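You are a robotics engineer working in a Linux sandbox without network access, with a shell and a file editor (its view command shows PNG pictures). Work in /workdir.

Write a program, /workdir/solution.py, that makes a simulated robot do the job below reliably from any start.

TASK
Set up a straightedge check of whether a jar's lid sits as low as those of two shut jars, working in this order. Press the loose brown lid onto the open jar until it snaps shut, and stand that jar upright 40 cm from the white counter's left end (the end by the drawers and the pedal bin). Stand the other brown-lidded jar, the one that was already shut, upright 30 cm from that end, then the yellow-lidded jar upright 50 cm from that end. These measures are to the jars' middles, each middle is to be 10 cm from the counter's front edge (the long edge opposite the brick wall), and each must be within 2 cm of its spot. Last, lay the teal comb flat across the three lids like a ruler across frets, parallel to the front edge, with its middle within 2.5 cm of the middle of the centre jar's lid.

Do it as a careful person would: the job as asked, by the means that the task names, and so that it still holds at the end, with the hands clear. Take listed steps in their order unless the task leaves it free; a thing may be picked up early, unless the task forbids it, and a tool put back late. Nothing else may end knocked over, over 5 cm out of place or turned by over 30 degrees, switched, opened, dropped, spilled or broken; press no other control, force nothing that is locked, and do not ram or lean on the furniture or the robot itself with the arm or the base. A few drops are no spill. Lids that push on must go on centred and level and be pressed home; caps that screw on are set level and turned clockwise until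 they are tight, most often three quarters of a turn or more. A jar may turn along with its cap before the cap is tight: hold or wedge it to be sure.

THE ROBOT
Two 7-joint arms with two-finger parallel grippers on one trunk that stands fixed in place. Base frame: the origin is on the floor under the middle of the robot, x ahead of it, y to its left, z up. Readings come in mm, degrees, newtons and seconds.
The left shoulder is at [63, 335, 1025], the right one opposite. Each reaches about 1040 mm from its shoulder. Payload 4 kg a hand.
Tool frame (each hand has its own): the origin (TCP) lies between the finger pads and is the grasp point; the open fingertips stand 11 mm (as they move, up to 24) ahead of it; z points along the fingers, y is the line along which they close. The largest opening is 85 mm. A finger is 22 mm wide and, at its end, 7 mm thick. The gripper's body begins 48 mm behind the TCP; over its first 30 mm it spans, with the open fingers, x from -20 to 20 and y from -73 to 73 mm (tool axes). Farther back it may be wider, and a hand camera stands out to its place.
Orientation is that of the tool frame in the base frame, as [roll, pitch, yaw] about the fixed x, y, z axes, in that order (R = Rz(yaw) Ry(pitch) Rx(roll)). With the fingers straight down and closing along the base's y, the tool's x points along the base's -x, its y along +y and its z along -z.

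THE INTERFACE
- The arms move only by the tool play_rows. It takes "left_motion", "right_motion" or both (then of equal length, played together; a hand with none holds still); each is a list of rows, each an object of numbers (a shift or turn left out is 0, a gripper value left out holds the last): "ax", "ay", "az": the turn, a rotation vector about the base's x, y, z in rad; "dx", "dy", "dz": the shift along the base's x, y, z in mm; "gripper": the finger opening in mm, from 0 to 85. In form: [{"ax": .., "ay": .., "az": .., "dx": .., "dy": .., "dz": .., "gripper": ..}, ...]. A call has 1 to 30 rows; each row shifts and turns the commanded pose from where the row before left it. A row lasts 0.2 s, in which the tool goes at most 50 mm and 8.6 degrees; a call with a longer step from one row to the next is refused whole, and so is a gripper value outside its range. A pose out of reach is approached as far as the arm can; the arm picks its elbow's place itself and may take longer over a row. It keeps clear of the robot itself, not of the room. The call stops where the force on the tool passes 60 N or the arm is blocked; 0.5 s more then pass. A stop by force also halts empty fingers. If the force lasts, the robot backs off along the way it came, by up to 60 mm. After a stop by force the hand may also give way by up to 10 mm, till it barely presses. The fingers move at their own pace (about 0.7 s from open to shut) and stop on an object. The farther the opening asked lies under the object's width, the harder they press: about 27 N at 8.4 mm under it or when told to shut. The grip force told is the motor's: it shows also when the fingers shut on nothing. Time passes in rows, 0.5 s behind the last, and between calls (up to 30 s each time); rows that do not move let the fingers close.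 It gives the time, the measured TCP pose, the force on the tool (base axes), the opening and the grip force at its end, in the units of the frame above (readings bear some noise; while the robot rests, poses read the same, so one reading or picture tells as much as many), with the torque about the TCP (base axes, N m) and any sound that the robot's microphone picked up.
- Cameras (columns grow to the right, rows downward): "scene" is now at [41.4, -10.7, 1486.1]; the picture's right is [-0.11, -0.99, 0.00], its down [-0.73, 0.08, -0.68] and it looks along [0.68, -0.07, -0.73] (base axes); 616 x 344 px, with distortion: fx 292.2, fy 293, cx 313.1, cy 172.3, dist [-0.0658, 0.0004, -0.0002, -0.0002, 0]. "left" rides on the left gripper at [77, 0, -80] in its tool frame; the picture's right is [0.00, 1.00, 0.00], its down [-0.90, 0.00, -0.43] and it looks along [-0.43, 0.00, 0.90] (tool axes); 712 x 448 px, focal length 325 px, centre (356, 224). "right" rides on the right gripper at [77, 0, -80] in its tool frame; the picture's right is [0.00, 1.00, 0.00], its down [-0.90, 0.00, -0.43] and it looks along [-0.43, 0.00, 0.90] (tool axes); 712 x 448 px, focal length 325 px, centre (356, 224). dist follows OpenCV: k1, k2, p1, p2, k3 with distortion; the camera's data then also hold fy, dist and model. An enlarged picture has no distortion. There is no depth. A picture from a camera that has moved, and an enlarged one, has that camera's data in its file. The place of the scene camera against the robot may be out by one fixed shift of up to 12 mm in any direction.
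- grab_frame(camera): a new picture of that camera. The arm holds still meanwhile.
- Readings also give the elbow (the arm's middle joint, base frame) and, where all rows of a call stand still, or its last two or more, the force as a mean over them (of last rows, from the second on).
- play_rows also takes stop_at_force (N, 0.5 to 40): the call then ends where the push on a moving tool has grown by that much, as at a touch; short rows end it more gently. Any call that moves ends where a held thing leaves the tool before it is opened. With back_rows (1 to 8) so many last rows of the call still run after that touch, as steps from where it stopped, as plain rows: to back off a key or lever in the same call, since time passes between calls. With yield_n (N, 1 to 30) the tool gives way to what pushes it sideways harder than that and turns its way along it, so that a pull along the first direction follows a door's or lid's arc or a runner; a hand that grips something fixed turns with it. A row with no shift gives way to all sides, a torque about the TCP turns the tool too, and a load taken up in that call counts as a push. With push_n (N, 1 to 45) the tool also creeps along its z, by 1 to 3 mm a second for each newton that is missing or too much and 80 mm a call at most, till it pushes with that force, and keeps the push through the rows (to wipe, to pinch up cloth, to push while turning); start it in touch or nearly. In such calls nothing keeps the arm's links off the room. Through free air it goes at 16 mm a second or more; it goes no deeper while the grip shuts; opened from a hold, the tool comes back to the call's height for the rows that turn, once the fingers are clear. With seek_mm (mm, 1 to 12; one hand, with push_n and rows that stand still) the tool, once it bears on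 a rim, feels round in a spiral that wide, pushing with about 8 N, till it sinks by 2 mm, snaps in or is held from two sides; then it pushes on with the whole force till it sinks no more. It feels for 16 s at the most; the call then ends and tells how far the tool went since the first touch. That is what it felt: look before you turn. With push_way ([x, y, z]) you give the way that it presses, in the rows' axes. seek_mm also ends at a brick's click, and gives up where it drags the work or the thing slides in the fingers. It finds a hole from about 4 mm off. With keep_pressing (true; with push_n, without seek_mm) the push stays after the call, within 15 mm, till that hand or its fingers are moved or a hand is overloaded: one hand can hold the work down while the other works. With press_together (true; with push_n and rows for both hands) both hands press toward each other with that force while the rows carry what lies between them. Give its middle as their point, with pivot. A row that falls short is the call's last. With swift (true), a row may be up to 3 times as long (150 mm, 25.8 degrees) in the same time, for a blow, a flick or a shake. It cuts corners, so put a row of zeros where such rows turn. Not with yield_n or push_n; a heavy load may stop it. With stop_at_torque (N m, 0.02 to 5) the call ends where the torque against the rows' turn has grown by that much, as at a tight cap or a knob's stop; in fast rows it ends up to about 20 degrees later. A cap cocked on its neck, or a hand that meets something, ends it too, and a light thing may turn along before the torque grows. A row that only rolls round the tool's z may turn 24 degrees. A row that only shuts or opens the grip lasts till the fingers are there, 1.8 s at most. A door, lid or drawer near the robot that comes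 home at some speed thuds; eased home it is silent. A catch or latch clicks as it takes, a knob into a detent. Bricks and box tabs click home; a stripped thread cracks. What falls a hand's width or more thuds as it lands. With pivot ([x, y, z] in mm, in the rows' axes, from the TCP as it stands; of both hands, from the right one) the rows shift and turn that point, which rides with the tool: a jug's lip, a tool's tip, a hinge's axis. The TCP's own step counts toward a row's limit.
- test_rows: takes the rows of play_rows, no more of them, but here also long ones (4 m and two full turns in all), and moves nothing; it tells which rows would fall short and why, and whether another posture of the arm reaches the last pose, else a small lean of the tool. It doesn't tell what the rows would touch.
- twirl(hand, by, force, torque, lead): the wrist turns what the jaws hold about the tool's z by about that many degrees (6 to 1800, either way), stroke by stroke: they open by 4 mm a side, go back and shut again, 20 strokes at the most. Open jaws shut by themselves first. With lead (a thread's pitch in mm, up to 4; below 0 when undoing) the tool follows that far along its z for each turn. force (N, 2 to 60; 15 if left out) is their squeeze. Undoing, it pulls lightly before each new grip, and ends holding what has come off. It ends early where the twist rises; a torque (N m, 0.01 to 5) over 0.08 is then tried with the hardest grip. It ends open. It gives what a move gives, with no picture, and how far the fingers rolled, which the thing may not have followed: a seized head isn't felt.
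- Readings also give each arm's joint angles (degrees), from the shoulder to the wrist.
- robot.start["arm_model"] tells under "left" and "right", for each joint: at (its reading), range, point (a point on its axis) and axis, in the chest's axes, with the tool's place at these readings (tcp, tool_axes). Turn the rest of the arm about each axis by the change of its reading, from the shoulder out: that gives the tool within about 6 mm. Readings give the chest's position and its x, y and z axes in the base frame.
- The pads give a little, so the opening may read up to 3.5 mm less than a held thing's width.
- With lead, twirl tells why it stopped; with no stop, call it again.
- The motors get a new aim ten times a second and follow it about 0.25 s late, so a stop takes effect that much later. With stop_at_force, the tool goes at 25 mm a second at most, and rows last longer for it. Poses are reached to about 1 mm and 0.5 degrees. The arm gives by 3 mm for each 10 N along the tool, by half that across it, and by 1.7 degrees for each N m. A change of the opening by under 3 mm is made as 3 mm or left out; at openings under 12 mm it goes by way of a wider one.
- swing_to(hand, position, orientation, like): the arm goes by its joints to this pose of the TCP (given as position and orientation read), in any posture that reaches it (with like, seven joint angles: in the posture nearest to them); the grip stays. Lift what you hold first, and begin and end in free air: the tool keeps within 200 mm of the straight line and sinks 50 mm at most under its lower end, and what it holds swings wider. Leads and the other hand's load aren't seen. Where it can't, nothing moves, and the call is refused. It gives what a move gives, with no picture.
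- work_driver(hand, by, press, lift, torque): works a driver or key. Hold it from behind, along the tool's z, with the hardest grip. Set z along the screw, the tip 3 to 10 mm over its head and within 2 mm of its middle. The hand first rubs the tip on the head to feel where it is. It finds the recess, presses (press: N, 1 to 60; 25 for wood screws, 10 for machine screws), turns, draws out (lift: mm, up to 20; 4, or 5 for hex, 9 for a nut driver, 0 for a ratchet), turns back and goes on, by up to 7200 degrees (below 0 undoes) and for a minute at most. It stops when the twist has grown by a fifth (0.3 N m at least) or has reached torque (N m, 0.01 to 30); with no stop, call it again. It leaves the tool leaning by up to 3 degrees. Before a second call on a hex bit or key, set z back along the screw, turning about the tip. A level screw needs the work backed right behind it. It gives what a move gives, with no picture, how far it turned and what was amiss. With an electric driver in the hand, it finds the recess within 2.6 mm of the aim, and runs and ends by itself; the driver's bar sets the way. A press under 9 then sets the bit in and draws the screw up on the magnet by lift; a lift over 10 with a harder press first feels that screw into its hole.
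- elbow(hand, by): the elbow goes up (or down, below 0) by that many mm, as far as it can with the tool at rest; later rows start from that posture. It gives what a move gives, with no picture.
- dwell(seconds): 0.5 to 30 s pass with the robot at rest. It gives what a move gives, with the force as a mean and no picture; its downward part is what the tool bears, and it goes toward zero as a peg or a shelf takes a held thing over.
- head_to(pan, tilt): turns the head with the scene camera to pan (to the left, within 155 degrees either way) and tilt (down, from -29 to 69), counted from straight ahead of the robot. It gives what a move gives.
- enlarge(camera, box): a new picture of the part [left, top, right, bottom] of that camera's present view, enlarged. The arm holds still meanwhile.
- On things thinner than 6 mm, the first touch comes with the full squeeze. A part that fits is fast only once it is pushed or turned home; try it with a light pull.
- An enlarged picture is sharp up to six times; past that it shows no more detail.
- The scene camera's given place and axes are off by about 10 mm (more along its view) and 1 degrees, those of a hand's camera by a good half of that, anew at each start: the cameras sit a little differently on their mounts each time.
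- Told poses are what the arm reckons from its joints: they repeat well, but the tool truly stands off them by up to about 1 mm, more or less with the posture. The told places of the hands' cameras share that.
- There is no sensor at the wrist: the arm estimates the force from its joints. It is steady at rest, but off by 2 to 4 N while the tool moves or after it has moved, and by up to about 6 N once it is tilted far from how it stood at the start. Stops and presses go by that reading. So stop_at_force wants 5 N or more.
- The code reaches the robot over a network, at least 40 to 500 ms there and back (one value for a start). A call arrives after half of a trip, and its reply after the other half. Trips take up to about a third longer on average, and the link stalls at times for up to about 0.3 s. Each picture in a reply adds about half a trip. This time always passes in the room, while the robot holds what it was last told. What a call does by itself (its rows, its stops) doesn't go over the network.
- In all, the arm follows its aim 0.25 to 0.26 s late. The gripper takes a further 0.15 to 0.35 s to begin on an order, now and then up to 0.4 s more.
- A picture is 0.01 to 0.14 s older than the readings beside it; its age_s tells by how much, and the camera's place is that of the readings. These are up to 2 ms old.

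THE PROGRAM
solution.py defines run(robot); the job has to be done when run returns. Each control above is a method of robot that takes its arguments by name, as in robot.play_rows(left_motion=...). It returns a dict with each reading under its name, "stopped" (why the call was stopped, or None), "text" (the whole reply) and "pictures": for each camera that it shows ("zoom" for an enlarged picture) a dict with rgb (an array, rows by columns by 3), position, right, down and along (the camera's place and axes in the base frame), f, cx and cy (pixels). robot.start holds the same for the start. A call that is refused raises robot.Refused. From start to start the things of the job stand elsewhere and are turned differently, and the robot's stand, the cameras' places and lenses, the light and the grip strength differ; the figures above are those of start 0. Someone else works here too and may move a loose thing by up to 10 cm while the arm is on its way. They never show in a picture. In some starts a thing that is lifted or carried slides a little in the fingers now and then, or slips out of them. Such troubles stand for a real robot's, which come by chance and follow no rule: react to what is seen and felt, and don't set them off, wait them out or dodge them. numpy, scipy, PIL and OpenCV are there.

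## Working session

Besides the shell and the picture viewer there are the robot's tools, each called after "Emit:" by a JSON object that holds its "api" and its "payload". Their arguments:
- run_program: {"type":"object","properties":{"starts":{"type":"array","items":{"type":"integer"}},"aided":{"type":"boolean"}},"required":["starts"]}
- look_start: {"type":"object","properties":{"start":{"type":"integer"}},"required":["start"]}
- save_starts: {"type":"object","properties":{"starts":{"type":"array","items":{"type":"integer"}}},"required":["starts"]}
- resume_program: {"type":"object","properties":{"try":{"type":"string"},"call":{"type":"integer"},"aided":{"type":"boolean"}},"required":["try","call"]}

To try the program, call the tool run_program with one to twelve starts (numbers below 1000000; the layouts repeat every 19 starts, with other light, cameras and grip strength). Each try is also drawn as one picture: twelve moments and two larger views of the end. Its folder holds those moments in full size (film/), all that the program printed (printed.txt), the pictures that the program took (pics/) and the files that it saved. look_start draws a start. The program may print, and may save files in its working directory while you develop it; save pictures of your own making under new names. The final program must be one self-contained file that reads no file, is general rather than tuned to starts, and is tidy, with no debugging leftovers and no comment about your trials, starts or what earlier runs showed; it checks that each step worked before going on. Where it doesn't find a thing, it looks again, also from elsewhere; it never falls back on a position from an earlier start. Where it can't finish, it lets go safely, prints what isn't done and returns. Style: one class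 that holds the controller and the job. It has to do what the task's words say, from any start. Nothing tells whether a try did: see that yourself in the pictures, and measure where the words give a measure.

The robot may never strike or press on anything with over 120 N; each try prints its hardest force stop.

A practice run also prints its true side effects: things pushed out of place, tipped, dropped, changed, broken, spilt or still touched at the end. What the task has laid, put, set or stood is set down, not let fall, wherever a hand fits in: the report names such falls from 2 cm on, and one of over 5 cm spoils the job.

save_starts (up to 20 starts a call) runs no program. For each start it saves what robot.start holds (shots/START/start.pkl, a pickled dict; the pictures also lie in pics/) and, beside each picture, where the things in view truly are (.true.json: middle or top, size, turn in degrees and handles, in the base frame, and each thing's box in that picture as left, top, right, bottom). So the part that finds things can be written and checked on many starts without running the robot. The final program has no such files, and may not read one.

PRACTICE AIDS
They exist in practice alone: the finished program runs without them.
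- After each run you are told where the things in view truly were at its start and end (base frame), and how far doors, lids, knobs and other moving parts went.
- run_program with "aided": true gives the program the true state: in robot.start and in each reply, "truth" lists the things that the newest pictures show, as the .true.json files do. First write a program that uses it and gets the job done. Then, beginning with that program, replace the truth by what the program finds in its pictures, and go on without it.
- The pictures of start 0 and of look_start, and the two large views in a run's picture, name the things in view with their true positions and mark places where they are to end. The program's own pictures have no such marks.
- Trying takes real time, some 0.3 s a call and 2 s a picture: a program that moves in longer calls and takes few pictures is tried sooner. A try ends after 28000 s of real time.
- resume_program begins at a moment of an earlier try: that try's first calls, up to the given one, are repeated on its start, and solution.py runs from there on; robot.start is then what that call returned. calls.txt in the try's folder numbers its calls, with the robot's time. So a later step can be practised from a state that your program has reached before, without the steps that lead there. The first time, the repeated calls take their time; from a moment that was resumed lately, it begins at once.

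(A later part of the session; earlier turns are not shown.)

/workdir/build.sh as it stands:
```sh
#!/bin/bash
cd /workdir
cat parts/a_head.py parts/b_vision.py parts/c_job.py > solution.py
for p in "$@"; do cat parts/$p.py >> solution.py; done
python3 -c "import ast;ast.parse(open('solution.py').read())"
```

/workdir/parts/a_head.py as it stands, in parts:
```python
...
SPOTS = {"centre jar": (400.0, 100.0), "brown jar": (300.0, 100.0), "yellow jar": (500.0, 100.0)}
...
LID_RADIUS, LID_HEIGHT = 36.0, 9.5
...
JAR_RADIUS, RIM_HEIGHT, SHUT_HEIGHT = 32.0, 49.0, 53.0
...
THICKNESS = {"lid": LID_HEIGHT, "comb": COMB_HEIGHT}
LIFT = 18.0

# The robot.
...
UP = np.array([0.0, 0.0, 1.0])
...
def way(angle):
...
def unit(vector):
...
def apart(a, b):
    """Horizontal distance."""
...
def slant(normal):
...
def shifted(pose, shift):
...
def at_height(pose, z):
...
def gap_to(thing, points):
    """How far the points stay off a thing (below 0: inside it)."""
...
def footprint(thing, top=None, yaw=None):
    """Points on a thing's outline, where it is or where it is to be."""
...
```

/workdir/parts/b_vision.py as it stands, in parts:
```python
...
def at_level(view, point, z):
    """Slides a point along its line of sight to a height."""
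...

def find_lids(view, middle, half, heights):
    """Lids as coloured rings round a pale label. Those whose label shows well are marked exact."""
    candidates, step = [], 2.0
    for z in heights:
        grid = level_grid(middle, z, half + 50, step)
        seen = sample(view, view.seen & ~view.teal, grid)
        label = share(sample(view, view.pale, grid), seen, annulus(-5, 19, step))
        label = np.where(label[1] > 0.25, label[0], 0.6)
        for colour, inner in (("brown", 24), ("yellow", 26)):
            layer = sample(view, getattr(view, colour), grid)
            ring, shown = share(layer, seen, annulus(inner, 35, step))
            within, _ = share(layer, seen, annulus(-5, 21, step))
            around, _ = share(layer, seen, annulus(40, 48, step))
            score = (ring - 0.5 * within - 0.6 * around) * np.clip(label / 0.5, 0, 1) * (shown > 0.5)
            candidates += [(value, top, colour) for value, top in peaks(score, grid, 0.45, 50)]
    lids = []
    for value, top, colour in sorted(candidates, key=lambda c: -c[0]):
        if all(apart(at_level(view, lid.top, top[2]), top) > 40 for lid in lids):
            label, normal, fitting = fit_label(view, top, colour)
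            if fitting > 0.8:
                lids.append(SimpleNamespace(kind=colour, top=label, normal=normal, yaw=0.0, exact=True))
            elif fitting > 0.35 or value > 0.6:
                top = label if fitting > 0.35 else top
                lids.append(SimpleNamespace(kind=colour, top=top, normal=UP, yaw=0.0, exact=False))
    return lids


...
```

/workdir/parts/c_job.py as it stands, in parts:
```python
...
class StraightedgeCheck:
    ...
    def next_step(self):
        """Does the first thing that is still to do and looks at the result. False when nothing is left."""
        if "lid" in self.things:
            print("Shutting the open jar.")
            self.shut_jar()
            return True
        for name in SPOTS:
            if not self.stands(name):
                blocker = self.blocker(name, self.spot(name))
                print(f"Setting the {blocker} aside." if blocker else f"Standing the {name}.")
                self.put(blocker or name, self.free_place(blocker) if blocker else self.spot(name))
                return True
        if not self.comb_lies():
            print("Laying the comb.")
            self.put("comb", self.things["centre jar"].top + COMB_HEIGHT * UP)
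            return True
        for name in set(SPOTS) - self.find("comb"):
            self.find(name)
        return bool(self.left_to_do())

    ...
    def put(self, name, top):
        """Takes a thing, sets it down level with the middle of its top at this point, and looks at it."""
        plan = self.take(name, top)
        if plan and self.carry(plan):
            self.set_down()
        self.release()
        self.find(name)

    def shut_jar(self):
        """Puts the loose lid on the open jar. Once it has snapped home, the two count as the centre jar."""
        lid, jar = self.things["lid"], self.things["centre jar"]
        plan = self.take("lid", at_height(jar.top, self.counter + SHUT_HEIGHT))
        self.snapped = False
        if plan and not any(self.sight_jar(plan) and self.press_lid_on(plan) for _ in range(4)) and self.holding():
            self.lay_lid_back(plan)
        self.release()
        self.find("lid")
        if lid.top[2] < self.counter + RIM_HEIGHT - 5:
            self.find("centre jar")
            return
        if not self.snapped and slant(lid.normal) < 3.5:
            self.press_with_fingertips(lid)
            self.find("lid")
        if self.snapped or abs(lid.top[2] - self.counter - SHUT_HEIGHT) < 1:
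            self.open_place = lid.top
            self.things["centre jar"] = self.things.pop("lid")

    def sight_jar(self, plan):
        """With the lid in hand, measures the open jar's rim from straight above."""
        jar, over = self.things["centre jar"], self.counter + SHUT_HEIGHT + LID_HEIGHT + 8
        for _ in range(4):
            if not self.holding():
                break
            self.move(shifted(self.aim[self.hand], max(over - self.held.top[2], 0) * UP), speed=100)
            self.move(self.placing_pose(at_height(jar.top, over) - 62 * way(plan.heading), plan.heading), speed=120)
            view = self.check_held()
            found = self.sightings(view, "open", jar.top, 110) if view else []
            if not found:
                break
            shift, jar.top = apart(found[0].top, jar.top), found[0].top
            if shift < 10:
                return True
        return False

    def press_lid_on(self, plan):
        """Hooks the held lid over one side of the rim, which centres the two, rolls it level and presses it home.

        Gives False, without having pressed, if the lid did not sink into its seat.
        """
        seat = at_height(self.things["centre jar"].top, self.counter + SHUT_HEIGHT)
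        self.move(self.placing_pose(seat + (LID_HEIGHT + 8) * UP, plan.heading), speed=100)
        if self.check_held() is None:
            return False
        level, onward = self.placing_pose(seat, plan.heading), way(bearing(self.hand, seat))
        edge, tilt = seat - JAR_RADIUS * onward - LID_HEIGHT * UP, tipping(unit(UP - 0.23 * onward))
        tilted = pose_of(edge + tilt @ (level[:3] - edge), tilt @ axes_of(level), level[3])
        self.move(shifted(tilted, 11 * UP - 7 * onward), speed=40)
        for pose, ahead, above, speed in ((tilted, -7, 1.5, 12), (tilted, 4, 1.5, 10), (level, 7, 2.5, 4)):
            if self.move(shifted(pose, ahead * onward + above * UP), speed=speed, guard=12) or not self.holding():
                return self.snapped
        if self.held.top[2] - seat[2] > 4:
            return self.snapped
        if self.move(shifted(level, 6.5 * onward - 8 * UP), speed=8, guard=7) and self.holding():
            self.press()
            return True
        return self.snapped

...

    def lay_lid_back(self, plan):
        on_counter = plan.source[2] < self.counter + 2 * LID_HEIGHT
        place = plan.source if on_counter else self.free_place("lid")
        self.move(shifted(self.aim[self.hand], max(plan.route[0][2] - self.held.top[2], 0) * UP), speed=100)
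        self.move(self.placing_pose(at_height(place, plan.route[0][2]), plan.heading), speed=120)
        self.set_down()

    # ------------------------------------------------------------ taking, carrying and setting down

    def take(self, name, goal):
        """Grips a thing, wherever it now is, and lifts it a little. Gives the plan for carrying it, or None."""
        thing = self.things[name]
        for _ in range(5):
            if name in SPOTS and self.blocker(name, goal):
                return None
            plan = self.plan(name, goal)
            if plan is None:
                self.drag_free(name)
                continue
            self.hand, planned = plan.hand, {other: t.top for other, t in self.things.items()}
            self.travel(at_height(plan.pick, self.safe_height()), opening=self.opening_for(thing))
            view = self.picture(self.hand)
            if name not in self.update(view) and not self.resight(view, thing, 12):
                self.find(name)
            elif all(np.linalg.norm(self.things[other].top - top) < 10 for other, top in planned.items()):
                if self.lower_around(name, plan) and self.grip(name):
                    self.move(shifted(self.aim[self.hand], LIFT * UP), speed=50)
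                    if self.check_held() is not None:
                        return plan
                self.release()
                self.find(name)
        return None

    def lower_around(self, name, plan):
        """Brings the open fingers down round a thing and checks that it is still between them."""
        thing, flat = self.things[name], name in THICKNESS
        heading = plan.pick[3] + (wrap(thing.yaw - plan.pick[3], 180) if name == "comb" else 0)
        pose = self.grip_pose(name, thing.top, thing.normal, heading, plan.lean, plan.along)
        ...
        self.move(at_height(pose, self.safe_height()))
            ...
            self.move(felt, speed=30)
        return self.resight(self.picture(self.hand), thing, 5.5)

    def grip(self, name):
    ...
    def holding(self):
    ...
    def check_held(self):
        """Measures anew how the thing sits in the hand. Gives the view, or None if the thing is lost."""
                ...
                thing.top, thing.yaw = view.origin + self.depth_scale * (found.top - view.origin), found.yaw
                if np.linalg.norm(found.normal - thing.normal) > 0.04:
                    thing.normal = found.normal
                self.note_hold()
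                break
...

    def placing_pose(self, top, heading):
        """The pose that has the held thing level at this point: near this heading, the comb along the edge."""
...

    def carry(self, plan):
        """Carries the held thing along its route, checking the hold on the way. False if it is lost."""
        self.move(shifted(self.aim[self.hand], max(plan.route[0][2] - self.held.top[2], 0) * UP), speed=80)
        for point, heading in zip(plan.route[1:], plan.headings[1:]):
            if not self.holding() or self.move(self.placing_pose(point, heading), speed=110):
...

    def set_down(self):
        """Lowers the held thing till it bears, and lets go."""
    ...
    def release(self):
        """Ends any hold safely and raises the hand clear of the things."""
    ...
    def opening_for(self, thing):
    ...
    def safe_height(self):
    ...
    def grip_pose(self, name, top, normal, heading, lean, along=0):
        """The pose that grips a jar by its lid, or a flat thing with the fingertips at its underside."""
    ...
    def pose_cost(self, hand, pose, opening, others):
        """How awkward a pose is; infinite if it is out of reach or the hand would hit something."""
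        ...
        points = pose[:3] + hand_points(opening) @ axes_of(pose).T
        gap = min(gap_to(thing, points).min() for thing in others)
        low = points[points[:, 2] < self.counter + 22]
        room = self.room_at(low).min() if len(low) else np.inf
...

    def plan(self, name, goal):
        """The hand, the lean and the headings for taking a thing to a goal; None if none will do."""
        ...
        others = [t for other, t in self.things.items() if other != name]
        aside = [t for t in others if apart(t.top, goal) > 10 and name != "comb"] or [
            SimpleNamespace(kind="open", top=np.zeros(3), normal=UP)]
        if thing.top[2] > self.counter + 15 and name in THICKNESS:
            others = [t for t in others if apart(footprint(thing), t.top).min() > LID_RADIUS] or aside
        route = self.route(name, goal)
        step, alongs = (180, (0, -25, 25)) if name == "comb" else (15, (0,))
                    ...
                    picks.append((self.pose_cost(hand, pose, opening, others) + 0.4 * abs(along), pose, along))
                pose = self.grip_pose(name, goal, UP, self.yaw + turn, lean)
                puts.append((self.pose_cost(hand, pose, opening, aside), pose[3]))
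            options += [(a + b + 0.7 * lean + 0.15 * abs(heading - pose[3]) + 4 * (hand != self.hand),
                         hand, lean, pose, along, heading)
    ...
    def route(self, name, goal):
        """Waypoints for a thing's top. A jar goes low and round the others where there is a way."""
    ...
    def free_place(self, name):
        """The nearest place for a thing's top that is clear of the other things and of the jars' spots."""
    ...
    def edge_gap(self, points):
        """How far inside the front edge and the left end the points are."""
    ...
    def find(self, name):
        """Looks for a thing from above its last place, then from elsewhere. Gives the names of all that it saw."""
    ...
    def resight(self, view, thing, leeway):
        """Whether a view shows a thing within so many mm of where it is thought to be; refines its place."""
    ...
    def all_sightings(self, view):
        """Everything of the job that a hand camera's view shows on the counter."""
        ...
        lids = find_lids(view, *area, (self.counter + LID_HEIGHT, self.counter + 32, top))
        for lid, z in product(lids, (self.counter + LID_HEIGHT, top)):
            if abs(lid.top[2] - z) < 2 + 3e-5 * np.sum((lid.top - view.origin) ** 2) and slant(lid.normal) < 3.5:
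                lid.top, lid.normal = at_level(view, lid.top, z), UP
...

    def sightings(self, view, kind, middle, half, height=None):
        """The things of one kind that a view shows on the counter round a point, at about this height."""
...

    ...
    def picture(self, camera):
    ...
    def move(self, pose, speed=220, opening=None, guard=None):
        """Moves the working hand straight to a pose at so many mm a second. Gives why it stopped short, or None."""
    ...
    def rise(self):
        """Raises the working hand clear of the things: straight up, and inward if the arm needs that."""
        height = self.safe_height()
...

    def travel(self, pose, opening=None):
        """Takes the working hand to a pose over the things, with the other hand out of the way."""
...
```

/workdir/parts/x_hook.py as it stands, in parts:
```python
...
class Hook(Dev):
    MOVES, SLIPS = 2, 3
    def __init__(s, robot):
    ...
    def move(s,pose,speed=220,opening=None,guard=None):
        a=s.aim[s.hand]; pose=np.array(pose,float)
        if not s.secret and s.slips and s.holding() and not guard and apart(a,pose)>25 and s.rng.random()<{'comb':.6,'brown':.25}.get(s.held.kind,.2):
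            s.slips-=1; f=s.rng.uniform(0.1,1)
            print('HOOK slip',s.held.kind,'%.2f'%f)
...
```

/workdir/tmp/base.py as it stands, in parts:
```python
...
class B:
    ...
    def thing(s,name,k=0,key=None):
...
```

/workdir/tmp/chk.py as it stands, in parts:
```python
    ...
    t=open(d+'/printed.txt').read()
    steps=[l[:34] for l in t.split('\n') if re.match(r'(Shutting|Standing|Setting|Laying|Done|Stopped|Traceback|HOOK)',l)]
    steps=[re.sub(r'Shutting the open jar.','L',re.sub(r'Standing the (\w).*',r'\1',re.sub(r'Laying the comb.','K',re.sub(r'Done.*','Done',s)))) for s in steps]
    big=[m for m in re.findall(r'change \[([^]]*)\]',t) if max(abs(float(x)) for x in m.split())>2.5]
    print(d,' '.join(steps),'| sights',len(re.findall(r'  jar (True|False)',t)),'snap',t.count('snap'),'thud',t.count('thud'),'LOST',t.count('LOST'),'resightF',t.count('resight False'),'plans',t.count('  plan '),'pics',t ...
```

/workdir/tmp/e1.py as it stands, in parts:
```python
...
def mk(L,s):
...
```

```bash
cd /workdir; python3 - <<'E'
p='parts/c_job.py'; s=open(p).read()
def rep(a,b):
    global s
    assert s.count(a)==1,(s.count(a),a)
    s=s.replace(a,b)
def between(a,b,new):
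    global s
    i=s.index(a); j=s.index(b,i); s=s[:i]+new+s[j:]
rep('''        if "lid" in self.things:
            print("Shutting the open jar.")
''','''        if "lid" in self.things and slant(self.things["lid"].normal) > 12:
            print("Laying the lid flat.")
            self.put("lid", self.free_place("lid"))
            return True
        if "lid" in self.things:
            print("Shutting the open jar.")
''')
between('''        plan = self.take("lid", at_height''','''        self.release()
        self.find("lid")''','''        plan, self.snapped = self.take("lid", at_height(jar.top, self.counter + SHUT_HEIGHT)), False
        if plan and not self.seat_lid(plan) and self.holding():
            self.lay_lid_back(plan)
''')
between('''    def sight_jar(self''','''    def press_lid_on''','''    def seat_lid(self, plan):
        for _ in range(4):
            if not self.sight_jar(plan):
                break
            if self.press_lid_on(plan):
                return True
        return False

    def sight_jar(self, plan):
        """With the lid in hand, measures the open jar's rim from straight above. False if it isn't to be had."""
        jar, over = self.things["centre jar"], self.counter + SHUT_HEIGHT + LID_HEIGHT + 8
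        for _ in range(4):
            seat = at_height(jar.top, self.counter + SHUT_HEIGHT)
            cost, heading = min((self.placing_cost(self.hand, "lid", seat, plan.heading + turn, plan.lean)
                                 + 0.15 * abs(turn), plan.heading + turn) for turn in range(-90, 91, 15))
            if cost == np.inf or not self.holding():
                break
            plan.heading = heading
            self.raise_held(over)
            self.move(self.placing_pose(at_height(seat, over) - SIGHTING_GAP * way(heading), heading), speed=120)
            view = self.check_held()
            found = self.sightings(view, "open", jar.top, 110) if view else []
            if not found:
                break
            shift, jar.top = apart(found[0].top, jar.top), found[0].top
            if shift < 10:
                return True
        return False

''')
between('''    def lay_lid_back''','''    # ------------------------------------------------------------ taking''','''    def lay_lid_back(self, plan):
        place = plan.source if plan.source[2] < self.counter + 2 * LID_HEIGHT else self.free_place("lid")
        self.raise_held(plan.route[0][2])
        self.move(self.placing_pose(at_height(place, plan.route[0][2]), plan.pick[3]), speed=120)
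        self.set_down()

''')
rep('''            self.hand, planned = plan.hand, {other: t.top for other, t in self.things.items()}
''','''            self.hand, planned = plan.hand, self.layout()
''')
rep('''            elif all(np.linalg.norm(self.things[other].top - top) < 10 for other, top in planned.items()):
''','''            elif np.linalg.norm(self.layout() - planned, axis=1).max() < 10:
''')
rep('''    def lower_around(self''','''    def layout(self):
        """A row of numbers for each thing, which changes by 10 where it shifts 10 mm or tilts 10 degrees."""
        return np.array([np.r_[thing.top, np.degrees(thing.normal)] for thing in self.things.values()])

    def lower_around(self''')
rep('''        return self.resight(self.picture(self.hand), thing, 5.5)
''','''        return slant(thing.normal) > 6 or self.resight(self.picture(self.hand), thing, 5.5)
''')
rep('''                if np.linalg.norm(found.normal - thing.normal) > 0.04:
                    thing.normal = found.normal
''','''                normal = found.normal if thing.kind == "comb" else likelier_normal(view, found, thing.normal)
                if 0.04 < np.linalg.norm(normal - thing.normal) < 0.5:
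                    thing.normal = normal
''')
rep('''    def carry(self, plan):''','''    def raise_held(self, z):
        self.move(shifted(self.aim[self.hand], max(z - self.held.top[2], 0) * UP), speed=80)

    def carry(self, plan):''')
rep('''        self.move(shifted(self.aim[self.hand], max(plan.route[0][2] - self.held.top[2], 0) * UP), speed=80)
        for point''','''        self.raise_held(plan.route[0][2])
        for point''')
rep('''        gap = min(gap_to(thing, points).min() for thing in others)
''','''        gap = min((gap_to(thing, points).min() for thing in others), default=np.inf)
''')
rep('''    def plan(self, name, goal):''','''    def placing_cost(self, hand, name, goal, heading, lean):
        """How awkward it is to set a thing down like this. The lid is to stay over the counter on its way."""
        others = [t for other, t in self.things.items() if name not in (other, "comb") and apart(t.top, goal) > 10]
        pose = self.grip_pose(name, goal, UP, heading, lean)
        overhang = max(0, 55 - self.edge_gap(goal - SIGHTING_GAP * way(heading))) if name == "lid" else 0
        return self.pose_cost(hand, pose, self.opening_for(self.things[name]), others) + 2 * overhang

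    def plan(self, name, goal):''')
between('''        aside = [t for t in others''','''        route = self.route''','''        if thing.top[2] > self.counter + 15 and name in THICKNESS:
            others = [t for t in others if apart(footprint(thing), t.top).min() > LID_RADIUS]
''')
rep('''                pose = self.grip_pose(name, goal, UP, self.yaw + turn, lean)
                puts.append((self.pose_cost(hand, pose, opening, aside), pose[3]))
''','''                puts.append((self.placing_cost(hand, name, goal, self.yaw + turn, lean), self.yaw + turn))
''')
rep('''        for lid, z in product(lids, (self.counter + LID_HEIGHT, top)):
''','''        for lid in lids:
            if lid.exact:
                lid.normal = likelier_normal(view, lid, self.resting_normal(lid.top))
        for lid, z in product(lids, (self.counter + LID_HEIGHT, top)):
''')
rep('''    def sightings(self, view, kind''','''    def resting_normal(self, top):
        """The normal to expect of a lid with its top here: halfway up a jar, it leans on the nearest one."""
        jars = [thing.top for name, thing in self.things.items() if name in SPOTS]
        if not jars or not 18 < top[2] - self.counter < 42:
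            return UP
        return unit(UP + unit(at_height(top - min(jars, key=lambda jar: apart(jar, top)), 0)))

    def sightings(self, view, kind''')
between('''        """Raises the working hand clear''','''    def travel(''','''        """Raises the working hand clear of the things: straight up, and leaning outward if the arm needs that."""
        height = self.safe_height()
        if self.aim[self.hand][2] < height - 1:
            self.move(at_height(self.aim[self.hand], height), speed=120)
        if self.aim[self.hand][2] < height - 5:
            pose = self.aim[self.hand]
            self.move([*pose[:2], height, pose[3], max(pose[4], 0) + 10, 0], speed=60)

''')
open(p,'w').write(s)
p='parts/a_head.py'; s=open(p).read()
rep('''LIFT = 18.0
''','''
# How high a jar is carried, and how far short of the open jar the lid stays while the camera looks at the rim.
LIFT, SIGHTING_GAP = 18.0, 62.0
''')
open(p,'w').write(s)
p='parts/b_vision.py'; s=open(p).read()
rep('''def find_lids(''','''def likelier_normal(view, lid, expected):
    """A circle's outline fits two normals, mirrored in the line of sight. Gives the one nearer to what is expected."""
    sight = unit(view.origin - lid.top)
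    return max(lid.normal, 2 * (lid.normal @ sight) * sight - lid.normal, key=lambda normal: normal @ expected)


def find_lids(''')
open(p,'w').write(s)
p='parts/x_hook.py'; s=open(p).read()
rep("{'comb':.6,'brown':.25}.get(s.held.kind,.2)","(.55 if s.held.kind=='comb' else .5 if s.held is s.things.get('lid') else .05)")
rep("MOVES, SLIPS = 2, 3","MOVES, SLIPS = 1, 4")
rep("s.slips-=1; f=","s.slips-=1+(s.held.kind!='comb'); f=")
open(p,'w').write(s)
E
sed -i 's/s.replace(//' /dev/null; ./build.sh z_dev x_hook
python3 - <<'E'
p='/workdir/tmp/chk.py'; s=open(p).read()
s=s.replace("if re.match(r'(Shutting|Standing|Setting|Laying|Done|Stopped|Traceback|HOOK)',l)","if re.match(r'(Shutting|Standing|Setting|Laying|Done|Stopped|Traceback|HOOK )',l)")
s=s.replace("'slides',big","'reach',t.count('out of reach'),'None',len(re.findall('plan .* None',t)),'slides',big")
open(p,'w').write(s)
E
```

```text
sed: couldn't edit /dev/null: not a regular file
```

Emit:
{"api": "run_program", "payload": {"starts": [11,14,15,17,18,12], "aided": true}}

```text
start 11: the program ran to its end; ended at 328 s after 195 calls; force stops 0; side effects: none; picture: runs/014_start11/film.png
truly, at the start (base frame, mm): body butter jar middle [422.0, 55.0, 925.0], turned -97.0 degrees; counter front strip top [559.0, -92.0, 900.0], turned -45.0 degrees; body butter jar middle [629.0, -261.0, 925.0], turned -45.0 degrees; clay mask jar middle [714.0, -162.0, 925.0], turned -45.0 degrees; comb middle [620.0, -12.0, 902.0], turned -45.0 degrees; lid middle [332.0, 120.0, 905.0], turned -45.0 degrees; kitchen scale tare button middle [491.0, 208.0, 919.0], slid to -0.0 (shut 0.0, open 2.0); lid middle [629.0, -261.0, 948.0], turned -45.0 degrees; kitchen scale middle [513.0, 308.0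, 909.0], turned -45.0 degrees; lid middle [714.0, -162.0, 948.0], turned -45.0 degrees; hand mirror middle [636.0, 205.0, 906.0], turned 48.0 degrees
truly, at the end (base frame, mm): body butter jar middle [530.0, -107.0, 925.0], turned -94.0 degrees; body butter jar middle [459.0, -38.0, 925.0], turned -45.0 degrees; clay mask jar middle [602.0, -178.0, 925.0], turned -45.0 degrees; comb middle [532.0, -104.0, 955.0], turned -45.0 degrees; lid middle [530.0, -107.0, 948.0], turned -42.0 degrees; spray bottle trigger middle [638.0, 506.0, 1125.0], turned to -0.0 degrees (shut 0.0, open 20.0); kitchen scale middle [513.0, 308.0, 909.0], turned -45.0 degrees; kitchen scale tare button middle [491.0, 208.0, 919.0], slid to -0.0 (shut 0.0, open 2.0); spray bottle middle [668.0, 485.0, 1035.0], turned -35.0 degrees
truly, parts that move: kitchen scale tare button slides from 0 (shut) to 2 (open) mm: -0 at the start, -0 to -0 on the way, -0 at the end; spray bottle trigger turns from 0 (shut) to 20 (open) degrees: -0 at the start, -0 to -0 on the way, -0 at the end; outlet switch turns from -12 (shut) to 12 (open) degrees: -12 at the start, -12 to -12 on the way, -12 at the end

start 14: the program ran to its end; ended at 274 s after 160 calls; force stops 0; side effects: none; picture: runs/014_start14/film.png
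truly, at the start (base frame, mm): body butter jar middle [438.0, 85.0, 925.0], turned -45.0 degrees; counter front strip top [594.0, -56.0, 900.0], turned -45.0 degrees; body butter jar middle [665.0, -226.0, 925.0], turned -45.0 degrees; clay mask jar middle [750.0, -127.0, 925.0], turned -45.0 degrees; comb middle [643.0, 9.0, 902.0], turned -45.0 degrees; lid middle [368.0, 156.0, 905.0], turned -45.0 degrees; lid middle [665.0, -226.0, 948.0], turned -45.0 degrees; kitchen scale tare button middle [526.0, 243.0, 919.0], slid to -0.0 (shut 0.0, open 2.0); lid middle [750.0, -127.0, 948.0], turned -45.0 degrees; kitchen scale middle [548.0, 343.0, 909.0], turned -45.0 degrees
truly, at the end (base frame, mm): body butter jar middle [565.0, -72.0, 925.0], turned -44.0 degrees; body butter jar middle [494.0, 1.0, 925.0], turned -45.0 degrees; clay mask jar middle [636.0, -143.0, 925.0], turned -45.0 degrees; comb middle [566.0, -73.0, 955.0], turned -45.0 degrees; lid middle [565.0, -72.0, 948.0], turned -43.0 degrees; kitchen scale middle [548.0, 343.0, 909.0], turned -45.0 degrees; kitchen scale tare button middle [526.0, 243.0, 919.0], slid to -0.0 (shut 0.0, open 2.0); spray bottle trigger middle [673.0, 541.0, 1125.0], turned to -0.0 degrees (shut 0.0, open 20.0)
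truly, parts that move: kitchen scale tare button slides from 0 (shut) to 2 (open) mm: -0 at the start, -0 to -0 on the way, -0 at the end; spray bottle trigger turns from 0 (shut) to 20 (open) degrees: -0 at the start, -0 to -0 on the way, -0 at the end; outlet switch turns from -12 (shut) to 12 (open) degrees: -12 at the start, -12 to -12 on the way, -12 at the end; second drawer slides from 0 (shut) to 485 (open) mm: 0 at the start, 0 to 0 on the way, 0 at the end

start 15: the program ran to its end; ended at 169 s after 102 calls; force stops 0; side effects: none; picture: runs/014_start15/film.png
truly, at the start (base frame, mm): body butter jar middle [474.0, 49.0, 925.0], turned -45.0 degrees; counter front strip top [629.0, -92.0, 900.0], turned -45.0 degrees; body butter jar middle [700.0, -262.0, 925.0], turned -45.0 degrees; clay mask jar middle [785.0, -163.0, 925.0], turned -45.0 degrees; comb middle [680.0, -9.0, 902.0], turned -45.0 degrees; lid middle [403.0, 120.0, 905.0], turned -45.0 degrees; lid middle [700.0, -262.0, 948.0], turned -45.0 degrees; kitchen scale tare button middle [561.0, 208.0, 919.0], slid to -0.0 (shut 0.0, open 2.0); kitchen scale middle [583.0, 308.0, 909.0], turned -45.0 degrees; lid middle [785.0, -163.0, 948.0], turned -45.0 degrees
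truly, at the end (base frame, mm): body butter jar middle [474.0, 51.0, 925.0], turned -45.0 degrees; counter front strip top [629.0, -92.0, 900.0], turned -45.0 degrees; body butter jar middle [700.0, -262.0, 925.0], turned -45.0 degrees; clay mask jar middle [785.0, -163.0, 925.0], turned -45.0 degrees; comb middle [680.0, -9.0, 902.0], turned -45.0 degrees; lid middle [406.0, 96.0, 905.0], turned -159.0 degrees; kitchen scale middle [583.0, 308.0, 909.0], turned -45.0 degrees; spray bottle trigger middle [709.0, 505.0, 1125.0], turned to -0.0 degrees (shut 0.0, open 20.0); kitchen scale tare button middle [561.0, 208.0, 919.0], slid to -0.0 (shut 0.0, open 2.0)
truly, parts that move: kitchen scale tare button slides from 0 (shut) to 2 (open) mm: -0 at the start, -0 to -0 on the way, -0 at the end; spray bottle trigger turns from 0 (shut) to 20 (open) degrees: -0 at the start, -0 to -0 on the way, -0 at the end; outlet switch turns from -12 (shut) to 12 (open) degrees: -12 at the start, -12 to -12 on the way, -12 at the end; top drawer slides from 0 (shut) to 485 (open) mm: -0 at the start, -0 to -0 on the way, -0 at the end; second drawer slides from 0 (shut) to 485 (open) mm: 0 at the start, 0 to 0 on the way, 0 at the end

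start 17: the program ran to its end; ended at 191 s after 100 calls; force stops 0; side effects: none; picture: runs/014_start17/film.png
truly, at the start (base frame, mm): body butter jar middle [368.0, 85.0, 925.0], turned -45.0 degrees; counter front strip top [523.0, -56.0, 900.0], turned -45.0 degrees; body butter jar middle [594.0, -226.0, 925.0], turned -45.0 degrees; clay mask jar middle [679.0, -127.0, 925.0], turned -45.0 degrees; comb middle [547.0, 24.0, 902.0], turned -45.0 degrees; lid middle [297.0, 156.0, 905.0], turned -45.0 degrees; kitchen scale tare button middle [455.0, 243.0, 919.0], slid to -0.0 (shut 0.0, open 2.0); kitchen scale middle [477.0, 343.0, 909.0], turned -45.0 degrees; lid middle [594.0, -226.0, 948.0], turned -45.0 degrees; hand mirror middle [601.0, 241.0, 906.0], turned 48.0 degrees; lid middle [679.0, -127.0, 948.0], turned -45.0 degrees; spray bottle trigger middle [603.0, 541.0, 1125.0], turned to -0.0 degrees (shut 0.0, open 20.0); spray bottle middle [633.0, 520.0, 1035.0], turned -35.0 degrees; sponge middle [746.0, 407.0, 916.0]
truly, at the end (base frame, mm): body butter jar middle [441.0, 35.0, 925.0], turned -43.0 degrees; counter front strip top [523.0, -56.0, 900.0], turned -45.0 degrees; body butter jar middle [594.0, -226.0, 925.0], turned -45.0 degrees; clay mask jar middle [679.0, -127.0, 925.0], turned -45.0 degrees; comb middle [547.0, 24.0, 902.0], turned -45.0 degrees; lid middle [415.0, 6.0, 933.0], turned -38.0 degrees; spray bottle trigger middle [603.0, 541.0, 1125.0], turned to -0.0 degrees (shut 0.0, open 20.0); kitchen scale middle [477.0, 343.0, 909.0], turned -45.0 degrees; kitchen scale tare button middle [455.0, 243.0, 919.0], slid to -0.0 (shut 0.0, open 2.0); spray bottle middle [633.0, 520.0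, 1035.0], turned -35.0 degrees; lid middle [594.0, -226.0, 948.0], turned -45.0 degrees
truly, parts that move: kitchen scale tare button slides from 0 (shut) to 2 (open) mm: -0 at the start, -0 to -0 on the way, -0 at the end; spray bottle trigger turns from 0 (shut) to 20 (open) degrees: -0 at the start, -0 to -0 on the way, -0 at the end; outlet switch turns from -12 (shut) to 12 (open) degrees: -12 at the start, -12 to -12 on the way, -12 at the end

start 18: the program ran to its end; ended at 385 s after 230 calls; force stops 0; side effects: none; picture: runs/014_start18/film.png
truly, at the start (base frame, mm): body butter jar middle [368.0, 85.0, 925.0], turned -45.0 degrees; counter front strip top [523.0, -57.0, 900.0], turned -45.0 degrees; body butter jar middle [594.0, -226.0, 925.0], turned -45.0 degrees; clay mask jar middle [679.0, -127.0, 925.0], turned -45.0 degrees; comb middle [563.0, 17.0, 902.0], turned -45.0 degrees; lid middle [297.0, 156.0, 905.0], turned -45.0 degrees; kitchen scale tare button middle [455.0, 243.0, 919.0], slid to -0.0 (shut 0.0, open 2.0); lid middle [594.0, -226.0, 948.0], turned -45.0 degrees; kitchen scale middle [477.0, 343.0, 909.0], turned -45.0 degrees; hand mirror middle [601.0, 241.0, 906.0], turned 48.0 degrees; lid middle [679.0, -127.0, 948.0], turned -45.0 degrees; spray bottle trigger middle [603.0, 541.0, 1125.0], turned to -0.0 degrees (shut 0.0, open 20.0); spray bottle middle [633.0, 520.0, 1035.0], turned -35.0 degrees; sponge middle [746.0, 407.0, 916.0]
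truly, at the end (base frame, mm): body butter jar middle [498.0, -69.0, 925.0], turned -45.0 degrees; counter front strip top [523.0, -57.0, 900.0], turned -45.0 degrees; body butter jar middle [425.0, -1.0, 925.0], turned -45.0 degrees; clay mask jar middle [565.0, -141.0, 925.0], turned -45.0 degrees; comb middle [492.0, -65.0, 955.0], turned -45.0 degrees; lid middle [498.0, -69.0, 948.0], turned -45.0 degrees; kitchen scale middle [477.0, 343.0, 909.0], turned -45.0 degrees; spray bottle trigger middle [603.0, 541.0, 1125.0], turned to -0.0 degrees (shut 0.0, open 20.0); kitchen scale tare button middle [455.0, 243.0, 919.0], slid to -0.0 (shut 0.0, open 2.0); spray bottle middle [633.0, 520.0, 1035.0], turned -35.0 degrees
truly, parts that move: kitchen scale tare button slides from 0 (shut) to 2 (open) mm: -0 at the start, -0 to -0 on the way, -0 at the end; spray bottle trigger turns from 0 (shut) to 20 (open) degrees: -0 at the start, -0 to -0 on the way, -0 at the end; outlet switch turns from -12 (shut) to 12 (open) degrees: -12 at the start, -12 to -12 on the way, -12 at the end

start 12: the program ran to its end; ended at 320 s after 228 calls; force stops 0; side effects: none; picture: runs/014_start12/film.png
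truly, at the start (base frame, mm): body butter jar middle [438.0, 85.0, 925.0], turned -45.0 degrees; counter front strip top [594.0, -57.0, 900.0], turned -45.0 degrees; body butter jar middle [665.0, -226.0, 925.0], turned -45.0 degrees; clay mask jar middle [750.0, -127.0, 925.0], turned -45.0 degrees; comb middle [651.0, 23.0, 902.0], turned -45.0 degrees; lid middle [368.0, 156.0, 905.0], turned -45.0 degrees; kitchen scale tare button middle [526.0, 243.0, 919.0], slid to -0.0 (shut 0.0, open 2.0); kitchen scale middle [548.0, 343.0, 909.0], turned -45.0 degrees; hand mirror middle [672.0, 241.0, 906.0], turned 48.0 degrees; lid middle [665.0, -226.0, 948.0], turned -45.0 degrees; spray bottle trigger middle [674.0, 541.0, 1125.0], turned to -0.0 degrees (shut 0.0, open 20.0)
truly, at the end (base frame, mm): body butter jar middle [566.0, -71.0, 925.0], turned -43.0 degrees; body butter jar middle [495.0, 0.0, 925.0], turned -45.0 degrees; clay mask jar middle [635.0, -143.0, 925.0], turned -46.0 degrees; comb middle [568.0, -72.0, 955.0], turned -45.0 degrees; lid middle [566.0, -71.0, 948.0], turned -42.0 degrees; kitchen scale middle [548.0, 343.0, 909.0], turned -45.0 degrees; spray bottle trigger middle [674.0, 541.0, 1125.0], turned to -0.0 degrees (shut 0.0, open 20.0); kitchen scale tare button middle [526.0, 243.0, 919.0], slid to -0.0 (shut 0.0, open 2.0)
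truly, parts that move: kitchen scale tare button slides from 0 (shut) to 2 (open) mm: -0 at the start, -0 to -0 on the way, -0 at the end; spray bottle trigger turns from 0 (shut) to 20 (open) degrees: -0 at the start, -0 to -0 on the way, -0 at the end; outlet switch turns from -12 (shut) to 12 (open) degrees: -12 at the start, -12 to -12 on the way, -12 at the end; second drawer slides from 0 (shut) to 485 (open) mm: 0 at the start, 0 to 0 on the way, 0 at the end
```

```bash
cd /workdir; python3 tmp/chk.py runs/014_*; for s in 15 17; do echo == $s; awk '/HOOK slip/{g=1} g' runs/014_start$s/printed.txt | grep -E 'HOOK|seen|plan|held|resight|^[A-Z]|PIC|stopped' | cut -c1-120 | sed 's/  */ /g' | head -44; done
```

```text
runs/014_start11 HOOK move lid [-35. -71.] L HOOK slip brown 1.00 L c b y K HOOK slip comb 0.29 K HOOK slip comb 0.96 Done | sights 2 snap 1 thud 0 LOST 1 resightF 0 plans 9 pics 56 reach 0 None 0 slides []
runs/014_start12 L HOOK slip brown 0.39 HOOK move comb [-65. -36.] L Setting the comb aside. HOOK slip comb 0.81 c b b y HOOK slip yellow 0.94 y K Done | sights 2 snap 1 thud 0 LOST 1 resightF 0 plans 11 pics 65 reach 0 None 0 slides [' -0.2   0.2 -11. ']
runs/014_start14 L HOOK slip brown 0.85 L c b y K Done | sights 2 snap 1 thud 0 LOST 1 resightF 0 plans 6 pics 47 reach 0 None 0 slides []
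runs/014_start15 HOOK move lid [ -8. -93.] L HOOK slip brown 0.79 Laying the lid flat. HOOK slip brown 0.18 Stopped: the lid is not to be foun | sights 2 snap 0 thud 0 LOST 1 resightF 0 plans 4 pics 33 reach 0 None 0 slides []
runs/014_start17 HOOK move lid [58. 53.] L HOOK slip brown 0.18 Stopped: the lid is not to be foun | sights 2 snap 0 thud 0 LOST 1 resightF 0 plans 3 pics 36 reach 0 None 0 slides []
runs/014_start18 L c HOOK move brown  [ 57. -59.] b y K Setting the comb aside. K HOOK slip comb 0.27 K Done | sights 1 snap 1 thud 0 LOST 0 resightF 0 plans 13 pics 69 reach 0 None 0 slides [' 4.3 -4.5  0. ']
== 15
HOOK slip brown 0.79
 held: LOST
 PIC 23 left ['shut_jar', 'find', 'view_from_above']
 seen: lid err(-2.0 1.1 -10.3 truetilt 12)
Laying the lid flat.
 plan lid ('right', 0, 75, 75, 0, [[459.0, 56.0, 975.0], [387.0, 134.0, 975.0]])
 PIC 24 right ['next_step', 'put', 'take']
 seen: lid err(-0.8 1.1 -10.1 truetilt 12)
 PIC 25 right ['take', 'check_held', 'check_held']
 held: [457.8 56.1 973.7] sl 11.9 err(-0.2 -0.9 -9.3 truetilt 11) change [0. 0. 0.]
HOOK slip brown 0.18
 PIC 26 right ['put', 'find', 'view_from_above']
 seen: centre err(-0.6 0.9 -0.2)
 PIC 27 scene ['put', 'find', 'head_sightings']
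 PIC 28 left ['put', 'find', 'view_from_above']
 seen: centre err(-0.5 0.9 -0.2)
 PIC 29 left ['put', 'find', 'view_from_above']
 seen: centre err(-0.5 0.8 -0.2)
 PIC 30 right ['put', 'find', 'view_from_above']
 seen: yellow err(-0.5 0.6 -0.2) | comb err(-1.2 -0.2 -0.2 yaw 0.3) | brown err(-0.4 0.2 -0.2)
 PIC 31 right ['put', 'find', 'view_from_above']
 seen: yellow err(-0.4 0.9 -0.2) | comb err(-2.1 0.1 -0.2 yaw -0.0)
 PIC 32 left ['put', 'find', 'view_from_above']
 seen: yellow err(0.4 3.6 -0.2) | comb err(-0.2 2.4 -0.2 yaw 0.6)
Stopped: the lid is not to be found lying or standing the right way up. Not done: shutting the open jar, standing the ce
== 17
HOOK slip brown 0.18
 held: LOST
 PIC 29 right ['shut_jar', 'find', 'view_from_above']
 seen: comb err(-0.7 0.8 -0.3 yaw -0.1) | centre err(-1.2 2.2 -0.3)
 PIC 30 scene ['shut_jar', 'find', 'head_sightings']
 PIC 31 right ['shut_jar', 'find', 'view_from_above']
 seen: comb err(-0.9 0.5 -0.3 yaw 0.2) | centre err(-1.3 2.2 -0.3)
 PIC 32 left ['shut_jar', 'find', 'view_from_above']
 seen: centre err(-0.6 1.8 -0.3)
 PIC 33 right ['shut_jar', 'find', 'view_from_above']
 seen: yellow err(-1.1 0.8 -0.3) | comb err(-0.9 0.4 -0.3 yaw 0.5)
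 PIC 34 right ['shut_jar', 'find', 'view_from_above']
 seen: yellow err(-1.6 1.2 -0.3) | comb err(-1.8 -0.0 -0.3 yaw 0.1)
 PIC 35 left ['shut_jar', 'find', 'view_from_above']
 seen: yellow err(0.6 1.1 -0.3) | comb err(-0.3 1.1 -0.3 yaw 0.9)
Stopped: the lid is not to be found lying or standing the right way up. Not done: shutting the open jar, standing the ce
```

```bash
cd /workdir; python3 - <<'E'
import pickle,cv2,numpy as np
ims=[]
for d,ii in (('014_start15',(26,28)),('014_start17',(29,31))):
    L=pickle.load(open(f'runs/{d}/log.pkl','rb'))
    for i in ii:
        s=L['saved'][i]; ims.append(s['pic']['rgb']); print([(t['centre'],t['tilt']) for t in s['truth'] if t['name']=='lid'])
cv2.imwrite('tmp/d.png',np.vstack([np.hstack(ims[:2]),np.hstack(ims[2:])])[...,::-1])
E
awk '/Standing the brown/{f=1} f{print} /Standing the yellow/{exit}' runs/014_start12/printed.txt | grep -v PIC | cut -c1-125 | sed 's/  */ /g' | sed -n 9,26p
```

```text
[([406.0, 96.0, 905.0], 180), ([700.0, -262.0, 948.0], 0), ([785.0, -163.0, 948.0], 0)]
[([406.0, 96.0, 905.0], 180)]
[([415.0, 6.0, 933.0], 60), ([594.0, -226.0, 948.0], 0), ([679.0, -127.0, 948.0], 0)]
[([415.0, 6.0, 933.0], 60), ([594.0, -226.0, 948.0], 0), ([679.0, -127.0, 948.0], 0)]
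 t=203.8 r [663.6, -226.8, 1002.7, 0.1, -0.0, 0.0] Fz=-1.1 w=85.3 g=0.2 
 t=206.7 r [663.5, -226.6, 947.4, 0.1, -0.0, 0.0] Fz=-0.7 w=85.3 g=0.0 {'stop_at_force': 6} 
 resight True [ 663.4 -226.8 952. ] sl 0.0 err(-1.6 -0.8 -1.0)
 t=208.2 r [663.3, -226.6, 948.0, 0.1, -0.0, -0.1] Fz=0.1 w=71.6 g=40.7 
 t=209.2 r [662.9, -226.7, 966.2, 0.1, -0.0, 0.0] Fz=-3.2 w=71.6 g=40.2 
 held: [ 662.9 -227.2 970.2] sl 0.1 err(-1.1 -0.2 -0.8) change [-0.2 -0.5 0.1]
 t=210.3 r [662.9, -226.4, 965.8, 0.1, -0.0, 0.0] Fz=-3.2 w=71.6 g=40.8 
 t=212.5 r [657.8, -53.4, 965.0, 0.1, -0.0, -0.1] Fz=-3.0 w=72.4 g=40.5 
 held: [657.6 -53.7 958. ] sl 3.6 err(-1.4 -0.7 -4.0 truetilt 4) change [ -0.2 0.2 -11. ]
 t=214.2 r [658.0, -53.2, 964.1, 0.1, -0.0, 0.1] Fz=-1.4 w=72.4 g=41.1 {'stop_at_force': 6} stopped in row 4 (right hand): 
 t=215.5 r [658.0, -53.2, 964.2, 0.1, -0.0, 0.0] Fz=-1.5 w=84.8 g=0.0 
 t=216.5 r [657.4, -52.5, 1004.2, 0.1, 0.1, 0.1] Fz=-0.5 w=84.8 g=0.0 
 t=218.3 r [634.5, -63.5, 1064.7, 25.3, 21.8, -0.4] Fz=-1.9 w=84.8 g=0.1 
 seen: brown err(-1.2 -0.9 -3.3 truetilt 7) | comb err(-1.5 0.0 -1.0 yaw 0.3) | yellow err(-0.7 -0.8 -1.0) | centre err(-1.
Standing the brown jar.
 plan brown jar ('right', 0, 0, 0, 0, [[654.0, -64.0, 970.0], [648.0, -8.0, 970.0], [559.0, 27.0, 970.0], [493.0, -1.0, 970.
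 t=221.6 r [653.9, -62.9, 1003.4, -0.4, 4.9, 4.5] Fz=-0.9 w=84.8 g=0.2 
 seen: brown err(-1.1 -1.2 -4.0 truetilt 7) | centre err(-2.3 -0.8 -1.0)
```

View /workdir/tmp/d.png

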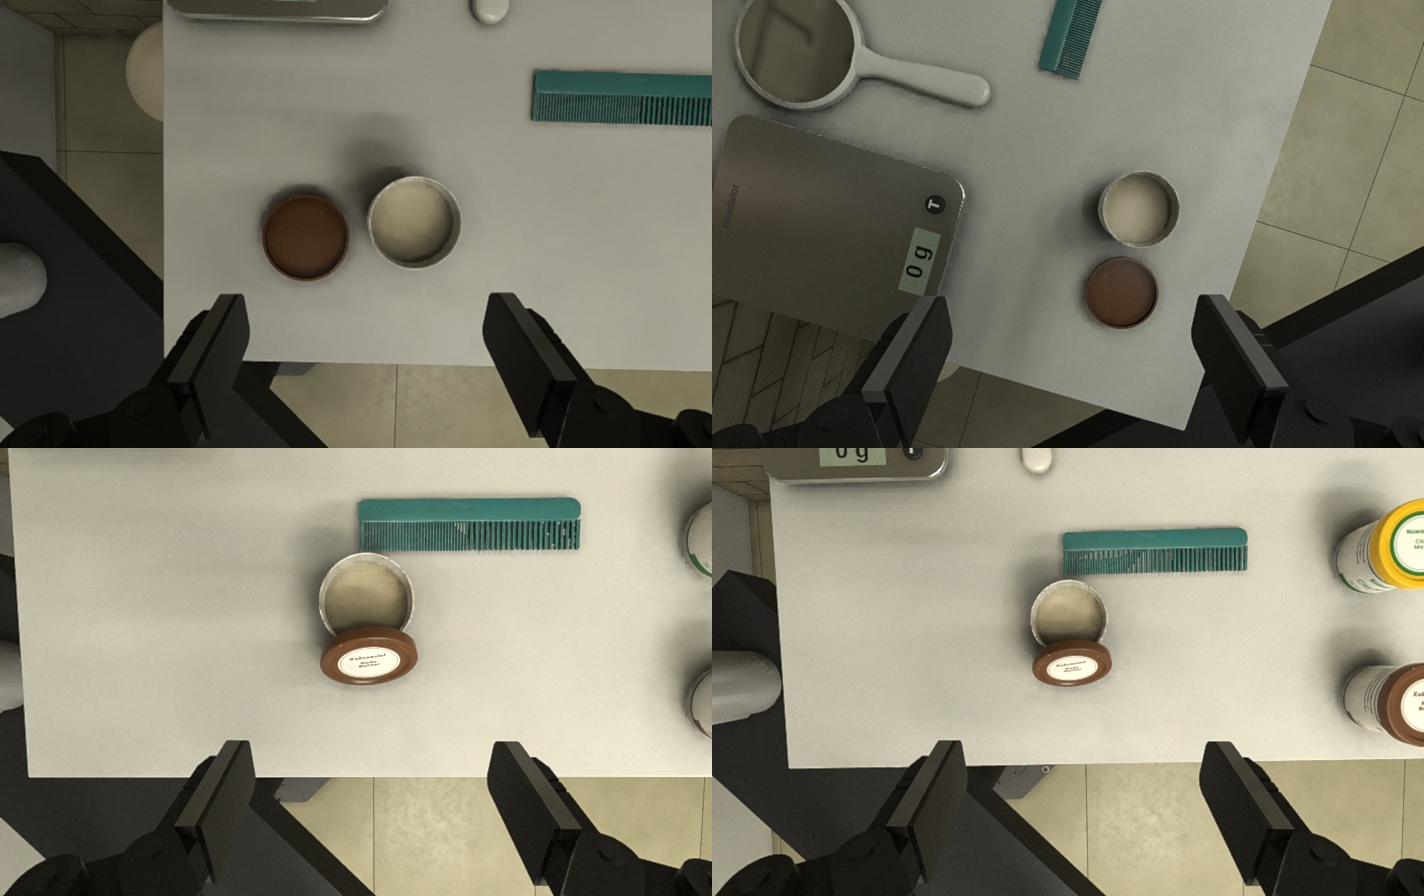

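```bash
cd /workdir; awk '/Laying the comb/{f=1} f{print}' runs/014_start18/printed.txt | grep -E 'HOOK|seen|plan|held|resight|^[A-Z]|PIC' | cut -c1-190 | sed 's/  */ /g' | head -24
```

```text
Laying the comb.
 plan comb ('left', 0, -45, -45, 0, [[565.0, 17.0, 969.0], [496.0, -72.0, 969.0]])
 PIC 48 left ['next_step', 'put', 'take']
 seen: centre err(0.3 -0.4 -1.3) | comb err(-0.2 0.4 -1.3 yaw 0.1)
 plan comb ('left', 0, -45, -45, 0, [[563.0, 17.0, 969.0], [496.0, -72.0, 969.0]])
 PIC 49 left ['next_step', 'put', 'take']
 seen: centre err(0.2 -0.7 -1.3) | comb err(-0.3 0.1 -1.3 yaw 0.1)
 PIC 50 left ['put', 'take', 'lower_around']
 resight True [562.7 17.2 902.7] sl 0.0 err(-0.3 0.2 -1.3 yaw -0.0)
 PIC 51 left ['take', 'check_held', 'check_held']
 held: [563.1 17.5 920.2] sl 0.1 err(0.1 -0.5 -0.8 yaw 0.1) change [-0.5 0.1 0. ]
 PIC 52 left ['carry', 'check_held', 'check_held']
 held: [497.2 -73.6 968.7] sl 0.2 err(0.2 -0.6 -1.3 yaw -0.2) change [-0. -1.2 0. ]
 PIC 53 left ['put', 'find', 'view_from_above']
 seen: brown err(1.9 0.2 -1.3) | yellow err(-5.2 9.5 -1.3) | centre err(0.2 -0.7 -1.3) | comb err(0.2 0.0 -1.3 yaw -0.1)
Setting the comb aside.
 plan comb ('left', 0, -45, -45, 0, [[497.0, -72.0, 969.0], [569.0, 9.0, 969.0]])
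 PIC 54 left ['next_step', 'put', 'take']
 seen: brown err(1.9 0.2 -1.3) | centre err(0.2 -0.7 -1.3) | comb err(-0.3 -0.0 -1.3 yaw -0.2)
 PIC 55 left ['put', 'take', 'lower_around']
 resight True [496.7 -72.3 955.7] sl 0.0 err(-0.3 -0.3 -1.3 yaw -0.1)
 PIC 56 left ['take', 'check_held', 'check_held']
 held: [496.5 -71.7 970.3] sl 0.2 err(-0.5 0.3 -1.7 yaw -0.3) change [-0.1 -0.3 0. ]
 PIC 57 left ['carry', 'check_held', 'check_held']
```

```bash
cd /workdir; cat > tmp/e4.py <<'E'
from e1 import *
L=pickle.load(open('runs/014_start18/log.pkl','rb')); s=L['saved'][53]; j=mk(L,s); v=j.picture('left')
print([(t['name'],t['centre']) for t in s['truth']][:6])
for f in j.all_sightings(v): print(f.kind,f.top.round(1),f.exact,at_level(v,f.top,j.counter+53).round(1))
import cv2
cv2.imwrite('tmp/d.png',s['pic']['rgb'][...,::-1])
E
python3 tmp/e4.py
```

```text
Traceback (most recent call last):
  File "/workdir/tmp/e4.py", line 3, in <module>
    print([(t['name'],t['centre']) for t in s['truth']][:6])
                      ~^^^^^^^^^^
KeyError: 'centre'
```

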